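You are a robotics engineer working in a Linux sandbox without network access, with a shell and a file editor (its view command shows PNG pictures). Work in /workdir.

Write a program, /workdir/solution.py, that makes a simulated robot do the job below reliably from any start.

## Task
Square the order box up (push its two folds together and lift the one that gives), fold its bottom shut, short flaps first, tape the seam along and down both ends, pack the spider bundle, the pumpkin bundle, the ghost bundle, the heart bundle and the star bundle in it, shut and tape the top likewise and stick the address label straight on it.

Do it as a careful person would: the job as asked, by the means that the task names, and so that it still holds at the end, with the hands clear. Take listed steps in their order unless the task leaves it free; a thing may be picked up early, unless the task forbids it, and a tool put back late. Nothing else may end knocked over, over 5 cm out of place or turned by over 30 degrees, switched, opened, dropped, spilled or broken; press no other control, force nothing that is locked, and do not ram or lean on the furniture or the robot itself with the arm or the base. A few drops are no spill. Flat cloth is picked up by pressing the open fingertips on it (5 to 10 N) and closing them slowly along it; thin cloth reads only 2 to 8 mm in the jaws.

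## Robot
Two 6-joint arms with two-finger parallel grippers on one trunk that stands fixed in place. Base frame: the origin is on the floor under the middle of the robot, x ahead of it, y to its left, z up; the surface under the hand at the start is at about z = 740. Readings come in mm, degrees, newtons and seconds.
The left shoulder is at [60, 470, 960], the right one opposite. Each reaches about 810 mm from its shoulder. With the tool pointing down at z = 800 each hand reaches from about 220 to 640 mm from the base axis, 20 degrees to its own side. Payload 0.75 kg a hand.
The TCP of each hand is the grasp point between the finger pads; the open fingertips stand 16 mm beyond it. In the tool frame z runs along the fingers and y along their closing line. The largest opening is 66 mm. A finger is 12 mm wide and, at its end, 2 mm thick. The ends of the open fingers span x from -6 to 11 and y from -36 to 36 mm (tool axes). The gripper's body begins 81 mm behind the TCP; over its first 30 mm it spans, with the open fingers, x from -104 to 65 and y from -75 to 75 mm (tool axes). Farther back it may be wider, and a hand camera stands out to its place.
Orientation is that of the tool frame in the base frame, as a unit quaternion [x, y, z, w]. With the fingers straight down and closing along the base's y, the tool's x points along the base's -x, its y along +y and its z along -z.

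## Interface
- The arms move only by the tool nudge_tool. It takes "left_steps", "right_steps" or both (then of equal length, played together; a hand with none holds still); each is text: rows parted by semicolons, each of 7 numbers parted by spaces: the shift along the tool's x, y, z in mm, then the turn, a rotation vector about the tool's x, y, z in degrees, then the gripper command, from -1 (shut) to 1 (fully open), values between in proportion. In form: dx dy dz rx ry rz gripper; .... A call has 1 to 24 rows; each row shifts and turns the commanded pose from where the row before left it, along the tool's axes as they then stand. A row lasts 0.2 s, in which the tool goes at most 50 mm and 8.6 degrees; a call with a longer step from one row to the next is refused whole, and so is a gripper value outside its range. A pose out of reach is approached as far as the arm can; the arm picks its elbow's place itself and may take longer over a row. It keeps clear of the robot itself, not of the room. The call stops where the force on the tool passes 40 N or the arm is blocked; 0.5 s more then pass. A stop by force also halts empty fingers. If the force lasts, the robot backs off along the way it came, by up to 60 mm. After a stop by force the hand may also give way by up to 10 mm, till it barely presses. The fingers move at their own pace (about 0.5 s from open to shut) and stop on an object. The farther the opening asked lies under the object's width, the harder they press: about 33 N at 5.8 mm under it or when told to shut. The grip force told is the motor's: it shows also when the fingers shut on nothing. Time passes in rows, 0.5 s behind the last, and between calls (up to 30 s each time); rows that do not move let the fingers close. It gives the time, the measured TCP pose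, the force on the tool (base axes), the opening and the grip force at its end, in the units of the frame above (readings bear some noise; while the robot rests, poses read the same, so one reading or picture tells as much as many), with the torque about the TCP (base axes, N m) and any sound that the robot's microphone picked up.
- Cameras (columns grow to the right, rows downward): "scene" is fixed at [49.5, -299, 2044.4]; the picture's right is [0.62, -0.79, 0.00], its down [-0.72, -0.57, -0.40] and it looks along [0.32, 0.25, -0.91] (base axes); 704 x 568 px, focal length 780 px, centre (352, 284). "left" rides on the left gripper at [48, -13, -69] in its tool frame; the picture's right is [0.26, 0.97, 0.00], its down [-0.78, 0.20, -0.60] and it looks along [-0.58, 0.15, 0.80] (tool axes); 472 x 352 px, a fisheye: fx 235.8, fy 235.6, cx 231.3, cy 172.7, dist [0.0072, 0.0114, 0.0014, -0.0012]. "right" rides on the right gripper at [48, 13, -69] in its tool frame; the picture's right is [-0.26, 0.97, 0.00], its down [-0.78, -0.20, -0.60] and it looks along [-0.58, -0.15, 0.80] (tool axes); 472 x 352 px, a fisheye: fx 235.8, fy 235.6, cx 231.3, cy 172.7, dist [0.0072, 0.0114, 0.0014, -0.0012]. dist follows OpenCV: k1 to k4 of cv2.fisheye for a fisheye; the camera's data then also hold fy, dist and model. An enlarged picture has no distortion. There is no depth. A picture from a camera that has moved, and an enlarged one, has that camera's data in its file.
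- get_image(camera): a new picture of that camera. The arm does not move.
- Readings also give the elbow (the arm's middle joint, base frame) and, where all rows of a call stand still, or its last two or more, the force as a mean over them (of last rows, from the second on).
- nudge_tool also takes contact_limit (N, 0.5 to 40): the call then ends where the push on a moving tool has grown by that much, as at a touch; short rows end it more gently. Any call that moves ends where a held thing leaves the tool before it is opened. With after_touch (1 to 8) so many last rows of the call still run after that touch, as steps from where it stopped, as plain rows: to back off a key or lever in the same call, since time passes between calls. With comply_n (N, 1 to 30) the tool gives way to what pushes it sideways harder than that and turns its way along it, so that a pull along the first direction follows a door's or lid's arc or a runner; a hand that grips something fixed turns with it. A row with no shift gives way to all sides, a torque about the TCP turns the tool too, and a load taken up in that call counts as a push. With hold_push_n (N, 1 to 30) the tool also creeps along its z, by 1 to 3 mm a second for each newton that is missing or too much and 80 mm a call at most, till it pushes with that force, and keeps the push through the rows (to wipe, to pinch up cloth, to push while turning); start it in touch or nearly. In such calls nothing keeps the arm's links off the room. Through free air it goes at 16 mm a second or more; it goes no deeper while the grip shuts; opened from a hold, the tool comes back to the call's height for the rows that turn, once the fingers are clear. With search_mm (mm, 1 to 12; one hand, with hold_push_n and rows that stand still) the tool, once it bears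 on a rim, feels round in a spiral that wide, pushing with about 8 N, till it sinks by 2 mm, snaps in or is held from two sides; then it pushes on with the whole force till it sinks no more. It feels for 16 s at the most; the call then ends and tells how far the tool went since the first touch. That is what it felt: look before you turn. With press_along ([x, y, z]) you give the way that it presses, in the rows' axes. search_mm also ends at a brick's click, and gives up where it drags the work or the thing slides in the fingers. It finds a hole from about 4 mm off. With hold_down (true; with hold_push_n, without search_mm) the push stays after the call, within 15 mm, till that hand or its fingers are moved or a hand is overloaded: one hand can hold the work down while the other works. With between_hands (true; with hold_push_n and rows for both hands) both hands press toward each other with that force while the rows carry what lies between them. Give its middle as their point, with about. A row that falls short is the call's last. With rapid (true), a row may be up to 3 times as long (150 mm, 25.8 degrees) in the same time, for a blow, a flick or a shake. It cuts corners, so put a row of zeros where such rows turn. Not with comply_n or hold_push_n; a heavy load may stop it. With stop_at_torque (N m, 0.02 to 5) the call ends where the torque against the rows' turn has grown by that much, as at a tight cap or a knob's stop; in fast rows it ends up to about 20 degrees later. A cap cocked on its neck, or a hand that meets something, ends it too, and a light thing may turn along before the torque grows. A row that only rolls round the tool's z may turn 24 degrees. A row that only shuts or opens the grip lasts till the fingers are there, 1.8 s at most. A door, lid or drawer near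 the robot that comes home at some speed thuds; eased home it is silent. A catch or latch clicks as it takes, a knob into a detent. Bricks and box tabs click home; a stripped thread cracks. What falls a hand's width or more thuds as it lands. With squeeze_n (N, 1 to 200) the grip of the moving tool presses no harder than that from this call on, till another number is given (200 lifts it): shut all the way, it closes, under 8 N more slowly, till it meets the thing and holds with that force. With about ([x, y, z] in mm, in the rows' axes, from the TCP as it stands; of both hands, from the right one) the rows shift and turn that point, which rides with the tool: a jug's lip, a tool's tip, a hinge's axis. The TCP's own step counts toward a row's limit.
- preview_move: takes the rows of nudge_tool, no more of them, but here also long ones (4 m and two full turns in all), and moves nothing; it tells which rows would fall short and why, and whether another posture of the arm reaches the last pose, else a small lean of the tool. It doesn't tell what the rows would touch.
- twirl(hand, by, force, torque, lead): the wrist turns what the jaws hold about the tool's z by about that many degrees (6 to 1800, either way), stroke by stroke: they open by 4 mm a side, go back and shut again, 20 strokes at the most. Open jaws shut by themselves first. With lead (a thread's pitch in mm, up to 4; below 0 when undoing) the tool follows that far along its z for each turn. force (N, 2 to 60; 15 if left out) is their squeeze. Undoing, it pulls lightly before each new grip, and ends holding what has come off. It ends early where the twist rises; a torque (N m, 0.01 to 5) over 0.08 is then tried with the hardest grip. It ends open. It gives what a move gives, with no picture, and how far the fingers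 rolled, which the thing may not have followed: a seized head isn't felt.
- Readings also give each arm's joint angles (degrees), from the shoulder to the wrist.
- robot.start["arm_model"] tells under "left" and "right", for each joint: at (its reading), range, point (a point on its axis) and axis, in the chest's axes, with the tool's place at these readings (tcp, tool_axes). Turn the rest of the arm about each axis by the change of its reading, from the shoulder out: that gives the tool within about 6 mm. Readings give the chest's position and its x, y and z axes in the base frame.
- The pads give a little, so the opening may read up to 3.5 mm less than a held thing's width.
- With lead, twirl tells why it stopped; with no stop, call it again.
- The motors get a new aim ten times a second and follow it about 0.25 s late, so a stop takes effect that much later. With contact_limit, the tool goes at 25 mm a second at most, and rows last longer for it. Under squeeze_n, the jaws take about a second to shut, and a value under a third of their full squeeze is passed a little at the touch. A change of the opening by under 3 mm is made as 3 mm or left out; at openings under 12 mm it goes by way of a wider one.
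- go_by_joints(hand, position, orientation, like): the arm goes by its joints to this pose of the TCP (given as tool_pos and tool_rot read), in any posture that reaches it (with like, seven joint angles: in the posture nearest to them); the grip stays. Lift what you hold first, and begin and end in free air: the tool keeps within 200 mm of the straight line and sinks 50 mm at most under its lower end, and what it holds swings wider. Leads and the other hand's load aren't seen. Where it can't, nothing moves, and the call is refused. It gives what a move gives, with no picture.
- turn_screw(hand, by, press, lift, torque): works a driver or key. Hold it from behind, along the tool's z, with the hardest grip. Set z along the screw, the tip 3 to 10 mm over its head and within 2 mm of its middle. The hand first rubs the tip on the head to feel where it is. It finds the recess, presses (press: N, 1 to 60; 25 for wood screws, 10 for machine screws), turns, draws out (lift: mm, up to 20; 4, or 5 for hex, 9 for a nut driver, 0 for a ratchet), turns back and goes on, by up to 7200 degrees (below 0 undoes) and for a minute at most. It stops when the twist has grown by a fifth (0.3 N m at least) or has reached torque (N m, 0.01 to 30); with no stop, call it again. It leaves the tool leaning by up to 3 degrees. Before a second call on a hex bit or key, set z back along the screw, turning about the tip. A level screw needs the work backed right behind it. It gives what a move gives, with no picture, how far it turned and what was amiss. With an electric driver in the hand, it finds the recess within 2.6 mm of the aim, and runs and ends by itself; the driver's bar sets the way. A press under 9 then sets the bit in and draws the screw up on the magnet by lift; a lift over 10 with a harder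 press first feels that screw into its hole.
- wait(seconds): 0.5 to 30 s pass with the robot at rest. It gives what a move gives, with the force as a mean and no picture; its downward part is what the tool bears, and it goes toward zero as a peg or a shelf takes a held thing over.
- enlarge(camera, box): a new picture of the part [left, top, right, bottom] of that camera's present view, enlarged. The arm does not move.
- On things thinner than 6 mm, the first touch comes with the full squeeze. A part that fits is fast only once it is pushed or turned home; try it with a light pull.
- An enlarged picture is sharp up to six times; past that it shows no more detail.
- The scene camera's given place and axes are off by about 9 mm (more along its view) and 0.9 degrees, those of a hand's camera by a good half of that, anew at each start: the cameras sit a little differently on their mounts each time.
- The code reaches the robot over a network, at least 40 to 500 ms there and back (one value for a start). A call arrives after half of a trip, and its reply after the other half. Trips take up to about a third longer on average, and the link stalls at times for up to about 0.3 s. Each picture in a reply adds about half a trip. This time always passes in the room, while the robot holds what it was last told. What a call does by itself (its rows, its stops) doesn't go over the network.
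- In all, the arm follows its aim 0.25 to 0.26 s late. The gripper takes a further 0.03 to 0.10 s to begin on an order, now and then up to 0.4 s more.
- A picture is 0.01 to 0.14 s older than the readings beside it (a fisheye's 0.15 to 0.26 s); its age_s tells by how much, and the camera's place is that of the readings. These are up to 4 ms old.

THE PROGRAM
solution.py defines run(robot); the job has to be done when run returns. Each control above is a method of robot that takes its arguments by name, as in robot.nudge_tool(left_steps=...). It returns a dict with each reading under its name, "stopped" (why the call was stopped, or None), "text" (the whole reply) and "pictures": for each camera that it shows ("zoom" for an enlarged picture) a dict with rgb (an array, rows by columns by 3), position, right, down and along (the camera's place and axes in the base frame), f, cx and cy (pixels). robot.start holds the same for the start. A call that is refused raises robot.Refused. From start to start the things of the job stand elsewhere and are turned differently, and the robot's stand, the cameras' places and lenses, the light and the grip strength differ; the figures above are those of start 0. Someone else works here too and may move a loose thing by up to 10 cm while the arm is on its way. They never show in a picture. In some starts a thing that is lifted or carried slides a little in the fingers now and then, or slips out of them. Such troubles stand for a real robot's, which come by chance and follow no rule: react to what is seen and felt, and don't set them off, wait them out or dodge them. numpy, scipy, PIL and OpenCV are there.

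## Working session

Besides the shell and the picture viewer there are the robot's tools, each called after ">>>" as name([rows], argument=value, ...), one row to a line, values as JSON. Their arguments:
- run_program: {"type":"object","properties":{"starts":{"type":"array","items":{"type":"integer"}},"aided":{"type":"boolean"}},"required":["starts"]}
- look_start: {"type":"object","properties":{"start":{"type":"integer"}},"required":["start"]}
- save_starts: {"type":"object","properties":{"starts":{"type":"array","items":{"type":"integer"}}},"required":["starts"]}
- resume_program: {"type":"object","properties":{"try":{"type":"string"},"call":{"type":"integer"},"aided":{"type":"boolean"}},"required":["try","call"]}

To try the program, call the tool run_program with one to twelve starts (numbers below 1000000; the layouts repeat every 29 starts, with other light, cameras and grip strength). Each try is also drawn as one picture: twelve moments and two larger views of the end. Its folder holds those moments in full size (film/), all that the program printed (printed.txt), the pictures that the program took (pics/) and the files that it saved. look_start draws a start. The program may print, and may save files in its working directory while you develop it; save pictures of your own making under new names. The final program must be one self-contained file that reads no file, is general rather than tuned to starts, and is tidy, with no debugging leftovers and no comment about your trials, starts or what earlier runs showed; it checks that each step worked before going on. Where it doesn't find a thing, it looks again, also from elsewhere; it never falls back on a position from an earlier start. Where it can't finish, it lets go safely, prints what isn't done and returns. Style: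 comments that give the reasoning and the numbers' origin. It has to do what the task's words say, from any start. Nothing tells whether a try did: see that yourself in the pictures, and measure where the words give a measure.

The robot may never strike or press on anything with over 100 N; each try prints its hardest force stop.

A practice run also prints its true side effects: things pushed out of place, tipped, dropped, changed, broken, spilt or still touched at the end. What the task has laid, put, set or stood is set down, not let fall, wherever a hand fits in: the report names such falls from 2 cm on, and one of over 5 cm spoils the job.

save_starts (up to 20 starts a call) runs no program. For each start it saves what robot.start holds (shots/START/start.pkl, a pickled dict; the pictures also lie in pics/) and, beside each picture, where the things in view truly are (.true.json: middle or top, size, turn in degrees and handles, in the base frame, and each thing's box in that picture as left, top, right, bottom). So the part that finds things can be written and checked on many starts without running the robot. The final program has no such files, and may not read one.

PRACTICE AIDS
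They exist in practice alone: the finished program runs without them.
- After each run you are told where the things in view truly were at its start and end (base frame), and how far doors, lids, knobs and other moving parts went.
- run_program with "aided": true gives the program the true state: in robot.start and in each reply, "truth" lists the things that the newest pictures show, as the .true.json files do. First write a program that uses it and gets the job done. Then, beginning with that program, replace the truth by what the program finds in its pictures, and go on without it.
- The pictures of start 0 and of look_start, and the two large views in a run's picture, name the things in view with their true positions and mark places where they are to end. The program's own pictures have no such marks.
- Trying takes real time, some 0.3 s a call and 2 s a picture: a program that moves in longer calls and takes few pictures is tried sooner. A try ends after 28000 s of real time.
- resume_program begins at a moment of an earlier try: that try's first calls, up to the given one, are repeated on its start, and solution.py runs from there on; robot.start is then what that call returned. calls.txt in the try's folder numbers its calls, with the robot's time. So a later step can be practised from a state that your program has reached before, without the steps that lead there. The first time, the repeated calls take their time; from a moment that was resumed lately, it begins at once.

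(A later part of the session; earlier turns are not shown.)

```bash
cd /workdir; ls; wc -l src/*; cat dev/s.py; cat build.sh; cat dev/hooks.py
```

```text
__pycache__
build.sh
dev
lg
lr
ls1
mock
mont.py
pc
pics
rl
runs
shots
solution.py
src
src_070
src_073
src_074
src_075
src_076
src_077
src_078
src_079
start0
v
   219 src/1_base.py
   438 src/2_vision.py
   303 src/3_motion.py
   152 src/4_things.py
   250 src/5_poses.py
   164 src/6_look.py
   217 src/7_plan.py
   881 src/8_job.py
  2624 total
DEV['state']='/workdir/runs/079_start43/state_203_419.2.pkl'; DEV['n']=266
def line(job, tag):
    a=job.arm['right']; heard=re.findall(r'heard: (.*)',Spy.last['text']); F=a.force@job.top.u
    if heard and not DEV.get('k'): DEV['k']=1; log('KEYS',{k:v for k,v in Spy.last.items() if 'rip' in str(v) and k not in('text','truth','pictures')})
    t=true_roller(job).split(' boxoff')[0]
    log('X',tag,'read',job.roller(job.grasp),'F%.0f'%F,t,*heard)
def only(job):
    job.box.flaps=np.full(4,90.0); job.place=[396,-107.5,-34]; job.drift=ZERO
    job.arm['right'].learn(); job.see_gun(6,3); job.see_gun(4,2)
    job.roll(-140,-30,62); line(job,'off')
    top=job.top._replace(c=job.top.at(*job.drift)+6*job.top.e)
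    def at(u,z):
        job.go(mm=6,deg=3,touching=True,right=with_roller(top,job.grasp,u,z,62)); line(job,'u%d z%d'%(u,z))
    at(-126,-30); job.twist_gun(8)
    for u in range(-124,-108,3): at(u,-30)
    for z in (*range(-26,-9,4),*range(-18,-67,-4),-56,-48,-40,-32): at(-111,z)
DEV['only']=only
#!/bin/sh
# ./build.sh [extra dev files]: src + dev hooks -> solution.py ;  ./build.sh final: src alone
cd /workdir
if [ "$1" = final ]; then cat src/*.py > solution.py; else cat src/*.py dev/hooks.py "$@" > solution.py; fi
python3 -m py_compile solution.py


# ================================================================ development hooks
import re, pickle, glob, os, time, io, traceback
np.set_printoptions(precision=1, suppress=True, linewidth=220)
DEV = dict(stop=None, extra=None, overlay=False)
_G = globals()
class _P(pickle.Pickler):
    def persistent_id(s, o): return o.__name__ if isinstance(o, type) and _G.get(o.__name__) is o and o.__module__ == Pose.__module__ else None
class _U(pickle.Unpickler):
    def persistent_load(s, n): return _G[n]
def dump(o, f):
    with open(f, 'wb') as h: _P(h).dump(o)
def undump(f): return _U(open(f, 'rb')).load()
def log(*a):
    with open('log.txt', 'a') as f: print(Spy.n, *a, file=f)
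def say(*a):
    log(*a)
    if re.search('FAILED|resumed', str(a)): print(Spy.n, *a)
class Spy:
    n = 0; truth = {}; last = None
    def __init__(s, robot):
        s.robot, s.start, s.Refused = robot, robot.start, robot.Refused
        s.take(robot.start)
    def take(s, r):
        if r.get('truth'): Spy.truth = {t['name']: t for t in r['truth']}
        Spy.last = r
    def __getattr__(s, name):
        def call(**kw):
            r = getattr(s.robot, name)(**kw); Spy.n += 1; s.take(r)
            for line in r['text'].split('\n'):
                if re.search(r'heard|short|stopped:|blocked|reach', line) and not line.startswith('stops so'): log('  !!', line[:200])
            if r['stopped']: log('  STOP', r['stopped'][:150])
            return r
        return call
def true_box():
    T = Spy.truth; A, B = [], []
    ang = ' '.join('%s=%.0f' % (''.join(w[0] for w in n.split()[2:3 if 'wall' in n else 4]), t['now']) for n, t in sorted(T.items()) if n.startswith('order box') and 'now' in t)
    if 'order box' not in T: return ang
    t = T['order box']
    return 'front %s yaw %s tilt %s %s' % (np.array(t['centre']), t['yaw'], t['tilt'], ang)
def overlay(view, solids, name):
    im = np.clip(view.rgb, 0, 255).astype(np.uint8); im[view.free < 1, 2] //= 2
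    line = outline_of(solids, view, view.eye, 5)
    for p in line.pixel: cv2.circle(im, tuple(p.round().astype(int)), 1, (0, 255, 0), -1)
    cv2.imwrite(name, im[..., ::-1])
_fit_box = fit_box
def fit_box(rig, box, views, *a, **kw):
    f = _fit_box(rig, box, views, *a, **kw); place = rig.x[42:]
    log('  fit', '+'.join(v.camera[0] for v in views), 'ok ' if f.good else 'BAD', f.points, '%.2f s%.0f' % (f.share, f.surprise), place, 'shear %.0f' % box.shear, box.flaps.round(),
        '| wall', box.panels(place).middle[0], '| true', true_box())
    for v in views: overlay(v, box.panels(place), 'fit_%03d_%s.jpg' % (Spy.n, v.camera[0]))
    return f
_play = Motion.play
def play(self, paths, touching):
    try: _play(self, paths, touching)
    finally:
        fr = [f.name for f in traceback.extract_stack() if f.name not in ('go', 'play', 'run', '<module>', 'g', 'travel', 'to')][-2:]
        log('/'.join(fr), ' | '.join('%s %s err %s F %s w %.0f q %s' % (h[0], a.pose.p.round().astype(int), a.pose.p - a.aim.p, a.force.round().astype(int), a.width, a.q.round().astype(int)) for h, a in self.arm.items() if h in paths))
Motion.play = play
def save(job, k):
    r = job.call('wait', seconds=0.5) if 'left_tool_pos' not in Spy.last else Spy.last
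    dump(({n: v for n, v in vars(job).items() if n != 'robot'}, k, Spy.n, r['right_tool_pos']), 'state_%d_%.1f.pkl' % (Spy.n, r['time']))
def run(robot):
    spy, k = Spy(robot), 0
    if DEV.get('state'):
        state, k, _, p = undump(DEV['state']); Spy.n = DEV.get('n', 0)
        job = Job.__new__(Job); vars(job).update(state, robot=spy)
        for arm in job.arm.values(): arm.read(robot.start); arm.restart(arm.row.aim.gap)
        _G['JOB'] = job; _G['STEP'] = k
        try: DEV['only'](job)
        except Exception as e: say('FAILED', repr(e), [(f.name, f.lineno) for f in traceback.extract_tb(e.__traceback__)][-4:])
        return
    if robot.start.get('time', 1) > 0.01:
        fs = [f for f in glob.glob('/workdir/runs/*/state_[0-9]*_*.[0-9].pkl') if abs(float(f.split('_')[-1][:-4]) - robot.start['time']) < 6]
        f = min(sorted(fs, reverse=True), key=lambda f: norm(np.array(undump(f)[3]) - robot.start['right_tool_pos']) + abs(float(f.split('_')[-1][:-4]) - robot.start['time']))
        state, k, Spy.n, p = undump(f)
        print('mismatch', np.array(p) - robot.start['right_tool_pos'], robot.start['time'])
        job = Job.__new__(Job); vars(job).update(state, robot=spy); say('resumed', f); k = DEV.get('jump', {}).get(k, k); vars(job).pop('views', None)
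    else:
        job = Job(spy)
    _G['JOB'] = job; marks = []; log('wall', time.strftime('%H:%M:%S'))
    if DEV.get('first'): DEV['first'](job)
    for k, (name, step) in list(enumerate(job.steps()))[k:]:
        log('=====', k, name); _G['STEP'] = k
        try: step()
        except Exception as e:
            say('FAILED', name, repr(e), [(f.name, f.lineno) for f in traceback.extract_tb(e.__traceback__)][-4:]); break
        save(job, k + 1); marks.append('%d@%d' % (k + 1, Spy.n))
        if k == DEV['stop']: break
    else: marks.append('DONE')
    if DEV['extra']: DEV['extra'](job)
    log('wall', time.strftime('%H:%M:%S'), 'cpu %.0f' % time.process_time()); print(marks[-1] if marks else '')
def peek(camera='scene'):
    """truth only: a scene picture whose truth is logged"""
    if 'truth' in Spy.last:
        JOB.call('get_image', camera=camera); log('  peek', true_box())
def shot(view, solids):
    overlay(view, solids, 'fit_%03d_%s.jpg' % (Spy.n, view.camera[0]))
def true_thing(name):
    t = Spy.truth.get(name)
    return t and (t['centre'], t.get('handles'), t['yaw'], t['tilt'])
def true_roller(job):
    if 'truth' not in Spy.last: return ''
    JOB.call('get_image', camera='scene'); t = Spy.truth.get('red tape gun'); b = Spy.truth.get('order box')
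    if not t or not b: return 'unseen'
    c, h = np.array(t['centre'], float), np.array(t['handles'][0], float)
    arm = job.arm['right']; T = arm.pose.R; d = T.T @ unit(c - h); swing = math.degrees(math.asin(np.clip(d[2] / 0.984, -1, 1))) - HANG
    d0 = spin(1, -swing) @ HANGING.R @ heading(10.3); tw = yaw_of(d) - yaw_of(d0)
    r = h + T @ spin(2, tw) @ spin(1, -swing) @ HANGING.R @ ROLLER
    top = job.top; u = heading(b['yaw']); u = u * np.sign(u @ top.u); e = np.cross(Z, u); m = np.array(b['centre']); m = m + 76.75 * e * np.sign((top.c - m) @ e) + 48 * Z
    _G['SLIP'] = HANGING.R.T @ (T.T @ (h - arm.pose.p) - HANGING.p)
    return 'tw %.1f/%.1f sw %.1f dw %.1f true %s boxoff %s' % (tw, job.twist, swing, arm.width - job.thickness, (r - m) @ np.column_stack([u, e, Z]), (m - top.c - 5.25 * Z) @ np.column_stack([u, e, Z]))
def shot_bundle(view, bundle, place, z):
    im = np.clip(view.rgb, 0, 255).astype(np.uint8); im[view.free < 1, 2] //= 2
    P = np.c_[bundle.outline, np.zeros(len(bundle.outline))] @ spin(2, place[2]).T + [*place[:2], z]
    cv2.polylines(im, [view.pixels(P).round().astype(np.int32)], True, (0, 255, 0), 1)
    cv2.imwrite('fit_%03d_%s.jpg' % (Spy.n, view.camera[0]), im[..., ::-1])
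def true_in_box(job, name):
    t, b = Spy.truth.get(name), Spy.truth.get('order box')
    if not t or not b: return 'unseen'
    top = job.top; u = heading(b['yaw']); u = u * np.sign(u @ top.u); e = np.cross(Z, u); m = np.array(b['centre']); m = m + 76.75 * e * np.sign((top.c - m) @ e)
    d = np.array(t['centre']) - m
    return 'u %.0f e %.0f z %s yaw %.0f tilt %s' % (d @ u, d @ e, t['foot_top_z'], t['yaw'] - yaw_of(u), t['tilt'])
def lean_log(hand, deg, pose):
    if deg > 3: log('  lean', hand, deg, pose.p.round())
def shot_all(views, solids):
    for view in views: shot(view, solids)
def _saving(name):
    f = getattr(Job, name)
    def g(self, *a, **k):
        log('--', name); r = f(self, *a, **k); save(self, STEP); log('-- saved', name); return r
    g.__name__ = name; setattr(Job, name, g)
for _n in ('lock_square', 'fold_short_flaps', 'slide_box', 'take_gun', 'carry_open_box'): _saving(_n)
_again = Job.again
def again(self, step, shapes=({},), times=3): return _again(self, step, shapes, min(times, DEV.get('times', 9)))
Job.again = again
```

```bash
cd /workdir; cat src/8_job.py
```

```text
# ---------------------------------------------------------------- the job

def carried(pose, old, new):
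    """Where a pose gets to when what it belongs to slides from one place to another."""
    R = spin(2, new[2] - old[2])
    return pose.but(p=R @ (pose.p - level(old)) + level(new), R=R @ pose.R)


def with_flaps(*angles):
    return [{'flaps': np.array(four, float)} for four in angles]


SEAM = [(u, 1.5 * CARD) for u in range(-108, 109, 9)]
END_WALL = HALF_LONG + CARD
ON_WALL = END_WALL + ROLLER_RADIUS


class Job(Planning):
    def __init__(self, robot):
        super().__init__(robot)
        self.stand = self.packing = self.spot = None        # where the flaps are folded, the box packed, bundles handed over
        self.grasp, self.twist = HANGING, 0                 # the gun's pose in the tool's axes, and its twist there
        self.aside, self.drift, self.sunk = 0, ZERO, 0      # the roller's aim beside the seam, and corrections to it
        self.taken = set()                                  # the stretches of the end walls where the tape has taken

    def steps(self):
        return [('find the things', self.survey),
                ('square the box up', self.square_up),
                ('stand it bottom up', lambda: self.again(self.stand_up, [{'lying': True}, {'lying': False}])),
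                ('fold the bottom shut', self.fold_flaps),
                ('tape the bottom', self.tape_seam),
                ('turn the box over', self.turn_over),
                *[(f'pack the {bundle.name} bundle', functools.partial(self.pack, bundle)) for bundle in BUNDLES],
                ('fold the top shut', self.fold_flaps),
                ('tape the top', self.tape_seam),
                ('stick the label on', self.stick_label)]

    # ------------------------------------------------------------ when something goes wrong

    def back_off(self):
        """Stop pushing, let go of the box, and draw the hands back and up. What they carry stays in them."""
        for hand in ('right', 'left'):
            arm = self.arm[hand]
            empty = arm.load is None
            pose = arm.pose.but(gap=min(arm.width + 20, OPEN) if empty and arm.width > 1.5 else 0)
            back = pose.moved(5 * Z - 20 * empty * pose.R[:, 2])
            above = back.moved(max(self.top.c[2] + 110 - (back.p + back.R @ arm.contact)[2], 0) * Z)
            for goal in (pose, back, above):
                with contextlib.suppress(Trouble):
                    self.go(mm=12, rest=3, touching=True, **{hand: goal})

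    def again(self, step, shapes=({},), times=3):
        """Try a step until it works. After a failure the box is sought anew, in the shapes that it may now have."""
        for _ in range(times - 1):
            try:
                return step()
            except Trouble as trouble:
                say(f'{trouble}; trying again', [f.name for f in traceback.extract_tb(trouble.__traceback__)][1:4])
                self.back_off()
                self.find_box(shapes)
        return step()

    def lay_down(self, hand, path, above=75, gap=OPEN):
        """Lower what the hand carries along a path, and let go of it."""
        arm, path = self.arm[hand], [pose.but(gap=0) for pose in path]
        self.to(**{hand: path[0].moved(above * Z)})
        self.settle(hand, mm=3)
        self.go(mm=12, touching=True, **{hand: path[0].moved(15 * Z)})
        self.go(mm=5, touching=True, **{hand: path})
        self.grip(**{hand: gap})
        arm.carry(None)
        self.go(mm=15, **{hand: arm.aim.moved(max(above, 90) * Z)})

    def give_up(self):
        """Put back what the hands carry, and take them out of the way."""
        self.back_off()
        for hand, arm in self.arm.items():
            with contextlib.suppress(Trouble):
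                if arm.load is not None:
                    self.lay_down(hand, arm.way_back, 130)
                self.park(hand)

    # ------------------------------------------------------------ squaring

    def square_up(self):
        self.stand = self.choose_stand(TABLE + 163.5)
        # The seam between the layers is some 8 mm over the table; other heights make up for the error of the feel.
        seams = itertools.cycle((7.3, 5.8, 8.8, 7.3, 4.8))

        def attempt():
            self.arm['right'].carry(None)
            if self.box.shear < 14:
                self.box.shear = FLAT
            if self.box.shear < 50:
                self.make_room()
            if self.box.shear < 76:
                self.arm['right'].carry(None, contact=OUTER_TIP)
                if self.box.shear < 14:
                    self.open_folds(next(seams))
                else:
                    self.catch_fold()
                self.bend_walls()

        self.again(attempt, [{'shear': shear} for shear in (FLAT, 25, 45, 65, 85)], times=8)
        self.arm['right'].carry(None)

    def make_room(self):
        """Slide the flat box under the fingertips. It may slip under them, so it can take several goes."""
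        for _ in range(4):
            way = self.way_to_room(self.stand)
            if way is None:
                return
            spots, shear = {hand: self.dragging(hand, way) for hand in HANDS}, self.box.shear

            def tips(place, shear, up, push=0):
                return {hand: on_flat_box(place, hand, *spot, shear).moved(up * Z).but(push=-push * Z) for hand, spot in spots.items()}

            self.to(**tips(way[0], shear, 85))
            self.see(*CAMERAS, moved=(6, 2), shear=shear / 8)
            if norm(self.place - way[0]) < 15:
                # Walls that have sprung up are pressed down along their arc, and let up the same way.
                arc = np.linspace(shear, 0, 4)
                self.go(mm=15, touching=True, **both([tips(way[0], angle, 15) for angle in arc]))
                self.go(mm=8, touching=True, **both([tips(place, 0, 0, 6) for place in way]))
                self.go(mm=15, **both([*(tips(way[-1], angle, 5) for angle in arc[::-1]), tips(way[-1], shear, 85)]))
                self.place = way[-1]
                self.see(*CAMERAS, moved=(40, 20), shear=shear / 4)

    def set_stop(self, *hands):
        """Feel for the table beside the folds with these hands, and give its height for each. The left tip is then
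        set down at its fold as a stop: there it cannot ride up over the card."""
        flat = self.flat
        self.go(**{hand: [at_fold(flat, hand, 15, up) for up in (80, 16)] for hand in hands})
        self.feel_down(**{hand: at_fold(flat, hand, 15, 7) for hand in hands})
        table = {hand: self.arm[hand].point[2] - TABLE for hand in hands}
        # A tip that is pressed on the table sticks there, so it is lifted for the way.
        self.go(mm=5, touching=True, **{hand: at_fold(flat, hand, 15, table[hand] + (3 if hand == 'left' else 12)) for hand in hands})
        stop = at_fold(flat, 'left', 0, table['left'])
        self.go(mm=3, touching=True, left=[stop.moved(2 * Z), stop.but(push=-5 * Z)])
        return table

    def open_folds(self, seam):
        """Push the folds together and lift the right one, by a tip that high over the table."""
        self.approach(lambda: {hand: at_fold(self.flat, hand, 15, 100) for hand in HANDS})
        left, right, flat, table = self.arm['left'], self.arm['right'], self.flat, self.set_stop(*HANDS)

        def tips(out, push, lift=0):
            """The table's friction bears some of the push for the left tip."""
            return {'left': at_fold(flat, 'left', max(out, 0), table['left']).but(push=0.75 * push * flat.u - 5 * Z),
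                    'right': at_fold(flat, 'right', out, table['right'] + seam + lift, push)}

        self.go(mm=4, right=tips(9, 0)['right'])
        self.settle('right')
        self.go(mm=3, touching=True, **tips(-3, 0))
        # The creases buckle under some 25 N. The readings are led to 32 N, since the robot stops at 40.
        push, spans = 10, []
        for lift in (0, 0, 0, 25):
            self.go(mm=3, touching=True, **tips(0, push, lift))
            spans.append(norm(right.point - left.point))
            push += min(0.6 * (32 - max(norm(right.force), norm(left.force))), 32 - push, 2 if lift else 10)
        peek()
        self.go(mm=5, touching=True, **tips(-6, 0.7 * push, 60))
        peek()
        # A box that opens is 8 mm shorter from fold to fold by now; one that tilts as a plate is not.
        shorter = spans[2] - norm(right.point - left.point)
        log('span', np.array(spans), shorter, table)
        self.box.shear = 28
        if shorter < 3 or not self.look('scene', moved=(25, 8), shear=8) or self.box.shear < 15:
            self.box.shear = FLAT
            self.go(mm=6, touching=True, **both([tips(0, 6, 4), tips(15, 0, 4)]))
            raise Trouble('the fold did not give')

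    def catch_fold(self):
        """Get the tip into the notch of walls that stand open already. They are soft, so the inner tip presses them
        down to a known height. At a lean of 3.5 degrees the outer one is then level with the notch."""
        self.approach(lambda: {'left': at_fold(self.flat, 'left', 15, 100),
                               'right': at_rising_fold(self.flat, self.box.shear, 3.5).moved(25 * self.flat.u + 70 * Z)}, shear=6)
        self.set_stop('left')
        flat, shear = self.flat, min(self.box.shear - 7, 50)
        self.go(mm=6, touching=True, right=[at_rising_fold(flat, angle, 3.5).moved(out * flat.u)
                                            for angle, out in ((self.box.shear + 5, 18), (shear, 14), (shear, 0))])
        self.go(deg=4, touching=True, right=[at_rising_fold(flat, shear, lean, -4 * flat.u) for lean in (3.5, 14)])
        self.box.shear = shear
        peek()

    def bend_walls(self):
        """Swing the walls up against the left tip, and on past square to where they meet, at 135 degrees.
        From there they spring back to about 84. Aimed at the stop, the push does not tip the box."""
        right, flat, stop = self.arm['right'], self.flat, self.arm['left'].pose
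        arc = [at_rising_fold(flat, shear, np.interp(shear, (30, 76), (18, 9))) for shear in np.linspace(self.box.shear, 76, 7)]
        self.go(mm=7, touching=True, left=[stop.but(push=5 * flat.u - 3 * Z)] * len(arc),
                right=[pose.but(push=5 * unit(stop.p - pose.p - pose.R @ OUTER_TIP)) for pose in arc])
        peek()
        # The stop has to make way for the left wall. From then on a push downward keeps the box from sliding.
        pinning = -15 * Z - 4 * flat.u
        self.go(mm=7, deg=4, touching=True, right=at_rising_fold(flat, 79, 7, pinning))
        peek()
        if abs(right.pose.p[2] - right.aim.p[2]) > 12:
            raise Trouble('the finger has slipped off the fold')
        home = unit(level(SHOULDER['left'] - stop.p))
        self.go(mm=12, touching=True, left=[stop.moved(up * Z - out * flat.u + back * home) for out, up, back in ((12, 10, 0), (45, 65, 5), (55, 130, 70))],
                right=[at_rising_fold(flat, shear, 6, pinning) for shear in (82, 88, 96)])
        self.box.shear = 96
        if self.look('left', 'scene', moved=(30, 6), shear=8) and self.box.shear < 85:
            raise Trouble('the box slides instead of bending')
        flat = self.flat
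        self.park('left')
        self.go(mm=7, touching=True, right=[at_rising_fold(flat, shear, 5, -down * Z - on * flat.u)
                                            for shear, down, on in ((105, 13, 2), (115, 10, 1), (125, 8, 0), (135, 8, 0))])
        peek()
        self.go(mm=8, touching=True, right=[at_rising_fold(flat, shear, 5) for shear in range(128, 87, -8)])
        # The outer tip may have wedged itself into the notch, so the inner one holds the box down while it is drawn out.
        inner, tilted = right.aim.p - right.aim.R @ OUTER_TIP, at_rising_fold(flat, 88, -14)
        self.go(deg=4, touching=True, right=tilted.but(p=inner + tilted.R @ OUTER_TIP, push=-3 * Z))
        peek()
        self.go(right=[right.aim.but(push=ZERO).moved(out * flat.u + up * Z) for out, up in ((0, 25), (50, 90))])
        self.box.shear = 84
        self.see('scene', 'right', moved=(40, 10), shear=8)
        if self.box.shear < 70:
            raise Trouble('the box does not stay square')

    def stand_up(self):
        """Take the tube by its upper near flap and stand it on its far flaps, at the place where it is to be shut."""
        if not self.box.lying:
            return
        slant, _ = self.flap_slant(self.place, self.stand)

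        def lying():
            return self.flat._replace(c=self.box.middle(self.place))

        def held(depth):
            return on_upper_flap(lying(), 0, depth, DIP, slant).moved(HALF_WIDE * cos(self.box.shear) * self.flat.u)

        self.approach(lambda: {'right': held(-35).moved(30 * Z).but(gap=54)})
        self.go(right=held(-15))
        self.go(mm=10, right=held(30))
        self.grip(right=0)
        if not 1 < self.arm['right'].width < 7:
            raise Trouble('the fingers have missed the flap')
        middle = np.r_[lying().c[:2], self.place[2]]
        path = [standing_up(middle, self.stand, slant, t).moved(HALF_WIDE * cos(self.box.shear) * heading(yaw))
                for t, yaw in np.linspace((0, middle[2]), (1, self.stand[2]), 10)]
        self.go(mm=12, deg=4, touching=True, right=path)
        self.go(mm=5, touching=True, right=path[-1].moved(-40 * Z))
        peek()
        self.box.lying, self.place = False, self.stand
        self.grip(right=54)
        self.go(mm=12, right=path[-1].moved(20 * Z - 8 * self.flat.e))
        self.see('scene', 'right', moved=(40, 15), shear=8, flaps=5)

    # ------------------------------------------------------------ folding

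    def fold_flaps(self):
        """Fold whichever flaps of the upper end still stand, the short ones first."""
        def attempt():
            if self.box.flaps[[1, 3]].max() < 10:
                if self.box.far_flaps:
                    self.carry_open_box(self.choose_stand(self.top.c[2]))
                else:
                    self.lock_square()
            if self.box.flaps[[1, 3]].min() < 55:
                self.fold_short_flaps()
            if self.box.flaps[[0, 2]].min() < 30:
                self.fold_long_flaps()

        self.again(attempt, with_flaps((0, 0, 0, 0), (0, 17, 0, -17), (0, 30, 0, 30), (0, 80, 0, 80), (18, 85, 18, 85), (45, 88, 45, 88)), 5)

    def lock_square(self):
        """A short flap that leans in by 16 degrees keeps the tube square, but only a square tube lets it in.
        So both are gripped, which squares it, and the right one is bent in while the left hand makes way."""
        self.approach(lambda: {hand: pose.but(gap=50) for hand, pose in astride_short_flaps(self.top, 12, 115).items()}, shear=3)
        top = self.top
        self.go(**astride_short_flaps(top, 8, 88))
        self.go(mm=12, **astride_short_flaps(top, 4, 50))
        self.pinch_short_flaps(*HANDS)
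        peek()
        if norm(self.place - self.stand) > 25:
< truncated lines 278-594 >
...      raise Trouble('the box has not come along')

    def turn_over(self):
        """Hold the box between both hands and roll it over in the air, where its flaps swing clear of all.
        Its outline is the same either way up; the tape tells which it is."""
        self.packing, self.spot = self.choose_packing()
        taped, upright = {'flaps': np.full(4, 90.0), 'far_flaps': 0}, {'flaps': np.zeros(4), 'far_flaps': 90}

        def bottom_up():
            vars(self.box).update(taped)
            lead = self.tape_at(self.box_views(*CAMERAS), SEAM)
            if (lead > 0.4).sum() < (lead < 0.4).sum():
                vars(self.box).update(upright)
            return not self.box.far_flaps

        def attempt():
            if self.box.far_flaps and not bottom_up():
                return
            new = self.choose_landing(self.packing)
            site, slope, _ = turning_over(self.place, new)[0]
            self.take_corners(site.c[2], slope, 10)
            path = turning_over(self.place, new)
            self.go(mm=12, deg=4, touching=True, **both([at_corners(*step, force=13) for step in path]))
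            peek()
            vars(self.box).update(upright)
            self.place = new
            self.leave_corners(*path[-1], 130)
            self.see(*CAMERAS, moved=(20, 8), flaps=4)
            if bottom_up():
                raise Trouble('the box has not turned over')

        self.again(attempt, [upright])

    def carry_open_box(self, new):
        """Lift it a little by its short flaps and set it down at the new place. From where one hand does not get
        to its flap, the other one drags it nearer first."""
        for _ in range(3):
            if apart(new, self.place) < 10:
                return
            hands = [hand for hand, pose in by_short_flaps(self.top, 60, False).items() if self.arm[hand].gets_to(pose)] or HANDS

            def at_flaps(up, bent=False, gap=None):
                return {hand: pose.but(gap=gap) for hand, pose in by_short_flaps(self.top, up, bent).items() if hand in hands}

            self.park(*set(HANDS) - set(hands))
            self.approach(lambda: at_flaps(60, gap=56))
            self.go(mm=12, **at_flaps(42))
            self.go(mm=10, touching=True, **at_flaps(0))
            old, poses = self.place, at_flaps(0, True, 0)
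            self.go(mm=4, touching=True, **poses)
            self.pinch_short_flaps(*hands)
            end, lift = (new, 14) if len(hands) == 2 else (np.r_[new[:2], old[2]], 2)
            path = [(place, lift) for place in np.linspace(old, end, 6)] + [(end, -1)]
            self.go(mm=10, deg=4, touching=True,
                    **{hand: [carried(pose, old, place).moved(up * Z) for place, up in path] for hand, pose in poses.items()})
            peek()
            self.place = end
            self.grip(**dict.fromkeys(hands, 56))
            for up in (5, 60):
                self.go(mm=12, touching=True, **at_flaps(up))
            self.see(*CAMERAS, moved=(15, 6) if len(hands) == 2 else (60, 30), flaps=6)

    # ------------------------------------------------------------ packing

    def pack(self, bundle):
        def attempt():
            for hand, arm in self.arm.items():
                # After a failure, a bundle that is still held goes back to where it was taken, for a fresh grip.
                if arm.load is not None and arm.width > 15:
                    self.lay_down(hand, arm.way_back)
                arm.carry(None)
            if apart(self.place, self.packing) > 14:
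                self.packing, self.spot = self.choose_packing(stay=True)
                self.carry_open_box(self.packing)
            if bundle not in self.bundles:
                self.locate_bundles()
            if bundle in self.unpacked:
                place, z = self.bundles.pop(bundle)
                if norm(place[:2] - self.spot[:2]) > 25 or abs(wrap(place[2] + bundle.closing - self.spot[2], 180)) > 20:
                    place = self.hand_over(bundle, place, z)
                self.stow(bundle, place)
                self.unpacked.remove(bundle)

        self.again(attempt, times=5)

    def locate_bundles(self):
        """Find those that are not packed yet. One that has slipped may lie anywhere on its way, or in the box already."""
        self.park(*HANDS)
        box, board, middle = self.box.panels(self.place), at_place(BOARD, self.board), (self.board + self.spot) / 2
        views = [self.view('scene', level(place) + (TABLE + 30) * Z) for place in (self.board, self.spot)]

        def find(views):
            found, least = find_bundles(views, self.unpacked, middle, BOARD_TOP + BUNDLE_HEIGHT, box)
            for bundle, place in found.items():
                # Whether it lies on the board or on the table tells the height of its top.
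                z = (BOARD_TOP if board.distance(level(place) + (TABLE + 5) * Z) < 10 else TABLE) + BUNDLE_HEIGHT
                found[bundle] = refine_bundle(views, bundle, place, z), z
                log('locate', bundle.name, found[bundle], true_thing(bundle.name + ' bundle'))
            return found, least * all(place is not None for place, _ in found.values())

        try:
            self.bundles = self.seek('next bundle', find, 0.43, 'left', level(middle) + TABLE * Z, views)
        except Trouble:
            if not self.in_box(self.unpacked[0]):
                raise
            del self.unpacked[0]

    def in_box(self, bundle):
        """Whether the right camera sees that bundle on the floor of the box."""
        floor = level(self.place) + (TABLE + 2 * CARD + BUNDLE_HEIGHT) * Z
        view = self.glance('right', floor, 290, steep=78)
        found, score = find_bundles([view], [bundle], floor, floor[2])
        log('in box', found, score)
        return score > 0.4 and norm(found[bundle][:2] - floor[:2]) < HALF_LONG

    def take_bundle(self, hand, bundle, place, z, grip):
        """grip gives the hand's pose for a place of the bundle, whose top is at z. The hand's own camera has the last word."""
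        arm = self.arm[hand]
        for _ in range(3):
            expected, pose = place, grip(place)
            self.to(**{hand: pose.moved(-80 * pose.R[:, 2])})
            view = self.view(hand)
            place = refine_bundle([view], bundle, expected, z)
            log('seen', bundle.name, place, true_thing(bundle.name + ' bundle'))
            if place is None:
                raise Trouble(f'the {bundle.name} bundle is not where it was')
            shot_bundle(view, bundle, place, z)
            if norm(place[:2] - expected[:2]) < 20:
                break
        pose = grip(place)
        self.go(mm=15, **{hand: pose.moved(-35 * pose.R[:, 2])})
        self.settle(hand, mm=2)
        self.go(mm=8, **{hand: pose})
        self.settle(hand, mm=3)
        if self.lag(hand) > 7:
            raise Trouble(f'a finger has landed on the {bundle.name} bundle')
        self.grip(**{hand: 0})
        # Their widths are 35 to 54 mm.
        if arm.width < 28:
            raise Trouble(f'the fingers have missed the {bundle.name} bundle')
        arm.carry(np.array([[0, 0, 3, 42.0]]), [pose])
        self.go(mm=15, **{hand: arm.aim.moved(70 * Z)})
        log('held', arm.width, true_thing(bundle.name + ' bundle'))
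        if arm.width < 28:
            raise Trouble(f'the {bundle.name} bundle has slipped out')

    def hand_over(self, bundle, place, z):
        """The left hand brings a bundle to the spot, leaning as far as its reach asks for. Gives its place there.
        So far out it is less exact than the right one, so it takes the bundle deeper."""
        things = Solids.of([PLATE]).plus(self.box.panels(self.place))

        def poses(place, flip, lean, tilt, turned):
            """Taking it from there, and leaving it."""
            depth = 19 - abs(tilt) / 5
            return (on_bundle(bundle, place, z, flip, lean, tilt=tilt, depth=depth),
                    on_bundle(bundle, self.spot + [0, 0, turned - bundle.closing], TABLE + BUNDLE_HEIGHT - 1, flip, lean, depth=depth))

        def worth(flip, lean, tilt, turned):
            """A tilt takes up some of the opening, which has only 11 mm to spare."""
            taking, leaving = poses(place, flip, lean, tilt, turned)
            ease = self.ease([('left', pose) for pose in (taking, taking.moved(70 * Z), leaving)], things)
            return min(ease, 9) - abs(tilt) / 5 - abs(lean - PACKING_LEAN) / 20

        way = max(itertools.product((0, 180), (0, 12, 23, 35, 45), range(-25, 26, 5), (0, 180)), key=lambda way: worth(*way))
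        log('how', way, worth(*way))
        self.take_bundle('left', bundle, place, z, lambda place: poses(place, *way)[0])
        self.lay_down('left', [poses(place, *way)[1]])
        return self.spot + [0, 0, way[-1] - bundle.closing]

    def stow(self, bundle, place):
        """The right hand takes it from the spot and sets it on the floor of the box. That arm then hides the box from
        the scene camera, and the bundle hides it from its own, so the left one watches."""
        arm, flip = self.arm['right'], 180 * (cos(place[2] + bundle.closing - self.spot[2]) < 0)
        self.to(left=watching(self.box.middle(self.place)))
        self.take_bundle('right', bundle, place, TABLE + BUNDLE_HEIGHT, lambda place: on_bundle(bundle, place, TABLE + BUNDLE_HEIGHT, flip))
        self.approach(lambda: {'right': in_slot(self.place, bundle, flip).moved(190 * Z)}, 'left')
        slot = in_slot(self.place, bundle, flip)
        for up in (160, 70):
            self.go(mm=15, right=slot.moved(up * Z))
            self.settle('right')
        self.go(mm=12, touching=True, right=slot.moved(15 * Z))
        self.go(mm=5, touching=True, right=slot)
        if arm.width < 28 or self.lag('right') > 14:
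            raise Trouble(f'the {bundle.name} bundle does not go in')
        self.grip(right=OPEN)
        arm.carry(None)
        self.go(mm=15, right=slot.moved(190 * Z).but(gap=OPEN))
        peek()
        log('stowed', true_in_box(self, bundle.name + ' bundle'))

    # ------------------------------------------------------------ the label

    def stick_label(self):
        self.again(lambda: self.slide_box(self.choose_labelling()))
        self.again(self.lay_label)
        self.again(self.rub_label)

    def take_label(self):
        """Pinch the end that overhangs the feeder, and peel the label off upward."""
        for _ in range(4):
            view = self.look_from('right', level(self.label) + LABEL_HEIGHT * Z, 210, steep=60)
            seen = refine_label(view, self.label, LABEL_HEIGHT)
            log('label', seen, true_thing('address label'))
            if seen is not None:
                break
            self.seek_label([view])
        else:
            raise Trouble('the label does not look as it should')
        self.label, label = seen, Site.of(seen, LABEL_HEIGHT)
        self.to(right=pinching(label, -70, 60, gap=30))
        self.go(mm=15, right=pinching(label, -65, 0, gap=30))
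        self.settle('right')
        self.go(mm=8, right=pinching(label, -36, 4, gap=30))
        self.grip(right=0)
        self.go(mm=6, touching=True, right=[pinching(label, u, up) for u, up in ((-32, 25), (-25, 55), (-25, 110))])
        peek()
        log('label', true_thing('address label'))
        self.arm['right'].carry(np.array([[0, 0, 40, 45.0]]), [pinching(label, -36, 8)])

    def see_label(self):
        """By how many degrees the label lies askew in the fingers; None if it does not show there.
        Its free end droops by 10 degrees."""
        tool = self.arm['right'].pose
        view = self.view('scene', tool.p, bare=True)

        def solids_at(x):
            return HELD_LABEL.placed(tool.p + x[:3], tool.R @ np.column_stack([Z, X, Y]) @ spin(2, x[3]) @ spin(1, 10 + x[4]))

        fit = max((fit_outline([view], solids_at, lambda x: [view.eye], paper_like, np.zeros(5), np.diag([5, 5, 3, 15, 3]) ** 2,
                               [0, 0, 0, askew, 0]) for askew in (0, -14, 14)), key=lambda fit: fit.share)
        shot(view, solids_at(fit.x))
        log('held label', fit.points, '%.2f' % fit.share, fit.x, true_thing('address label'))
        return fit.x[3] if fit.points > 15 and fit.share > 0.5 else None

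    def lay_label(self):
        """Its free end meets the box first. The left hand holds that down while the right one lets go."""
        if self.arm['right'].load is None:
            self.take_label()
        self.approach(lambda: {'right': pinching(label_site(self.top), -10, 110), 'left': on_label(label_site(self.top), 110, 0, 60)})
        label = label_site(self.top)
        self.go(mm=10, right=pinching(label, -14, 68))
        askew = self.see_label()
        if askew is None and refine_label(self.view('scene', level(self.label) + LABEL_HEIGHT * Z), self.label, LABEL_HEIGHT) is not None:
            self.arm['right'].carry(None)
            raise Trouble('the label has stayed on its feeder')

        def held(u, up, gap=0):
            return pinching(label, u, up, gap, askew or 0)

        self.go(mm=6, deg=3, touching=True, right=[held(-14, 68), held(-24, 42), held(-32, 22), held(-36, 8)])
        self.go(left=on_label(label, 15, 0, 15))
        self.go(mm=5, touching=True, left=[on_label(label, 15, 0), on_label(label, 15, 0, 0, 6)])
        self.go(rest=3, touching=True, right=held(-36, 9, 12))
        self.arm['right'].carry(None)
        with contextlib.suppress(Trouble):
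            self.go(mm=6, touching=True, right=[held(-60, 9, 12), held(-75, 25, 12)])
            self.go(mm=8, touching=True, left=on_label(label, 15, 0, 20))

    def rub_label(self):
        """Rub it on from the middle outward, and see that it lies straight."""
        label = label_site(self.top)
        self.park('right')
        self.to(left=on_label(label, 0, 0, 20))
        for e, u in itertools.product((0, -20, 20), (-44, 44)):
            self.go(mm=10, touching=True,
                    left=[on_label(label, 0, e, 6), on_label(label, 0, e, 0, 5), on_label(label, u, e, 0, 5), on_label(label, u, e, 8)])
        self.go(left=on_label(label, 60, 0, 70))
        self.park('left')
        views = self.box_views('scene')
        fit_box(self.rig, self.box, views, moved=(10, 4))
        label = label_site(self.top)
        seen = refine_label(views[0], np.r_[label.c[:2], yaw_of(label.u)], label.c[2])
        say('label', seen, self.place, true_thing('address label'), true_box())
        if seen is None or abs(wrap(seen[2] - self.place[2], 180)) > 6:
            raise Trouble('the label does not lie straight on the box')


def run(robot):
    job = Job(robot)
    steps = job.steps()
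    for k, (_, step) in enumerate(steps):
        try:
            step()
        except Trouble as trouble:
            print(f'Stopped, because {trouble}. Not done: {", ".join(name for name, _ in steps[k:])}.')
            job.give_up()
            return
    print('The box is packed, taped and labelled.')
```

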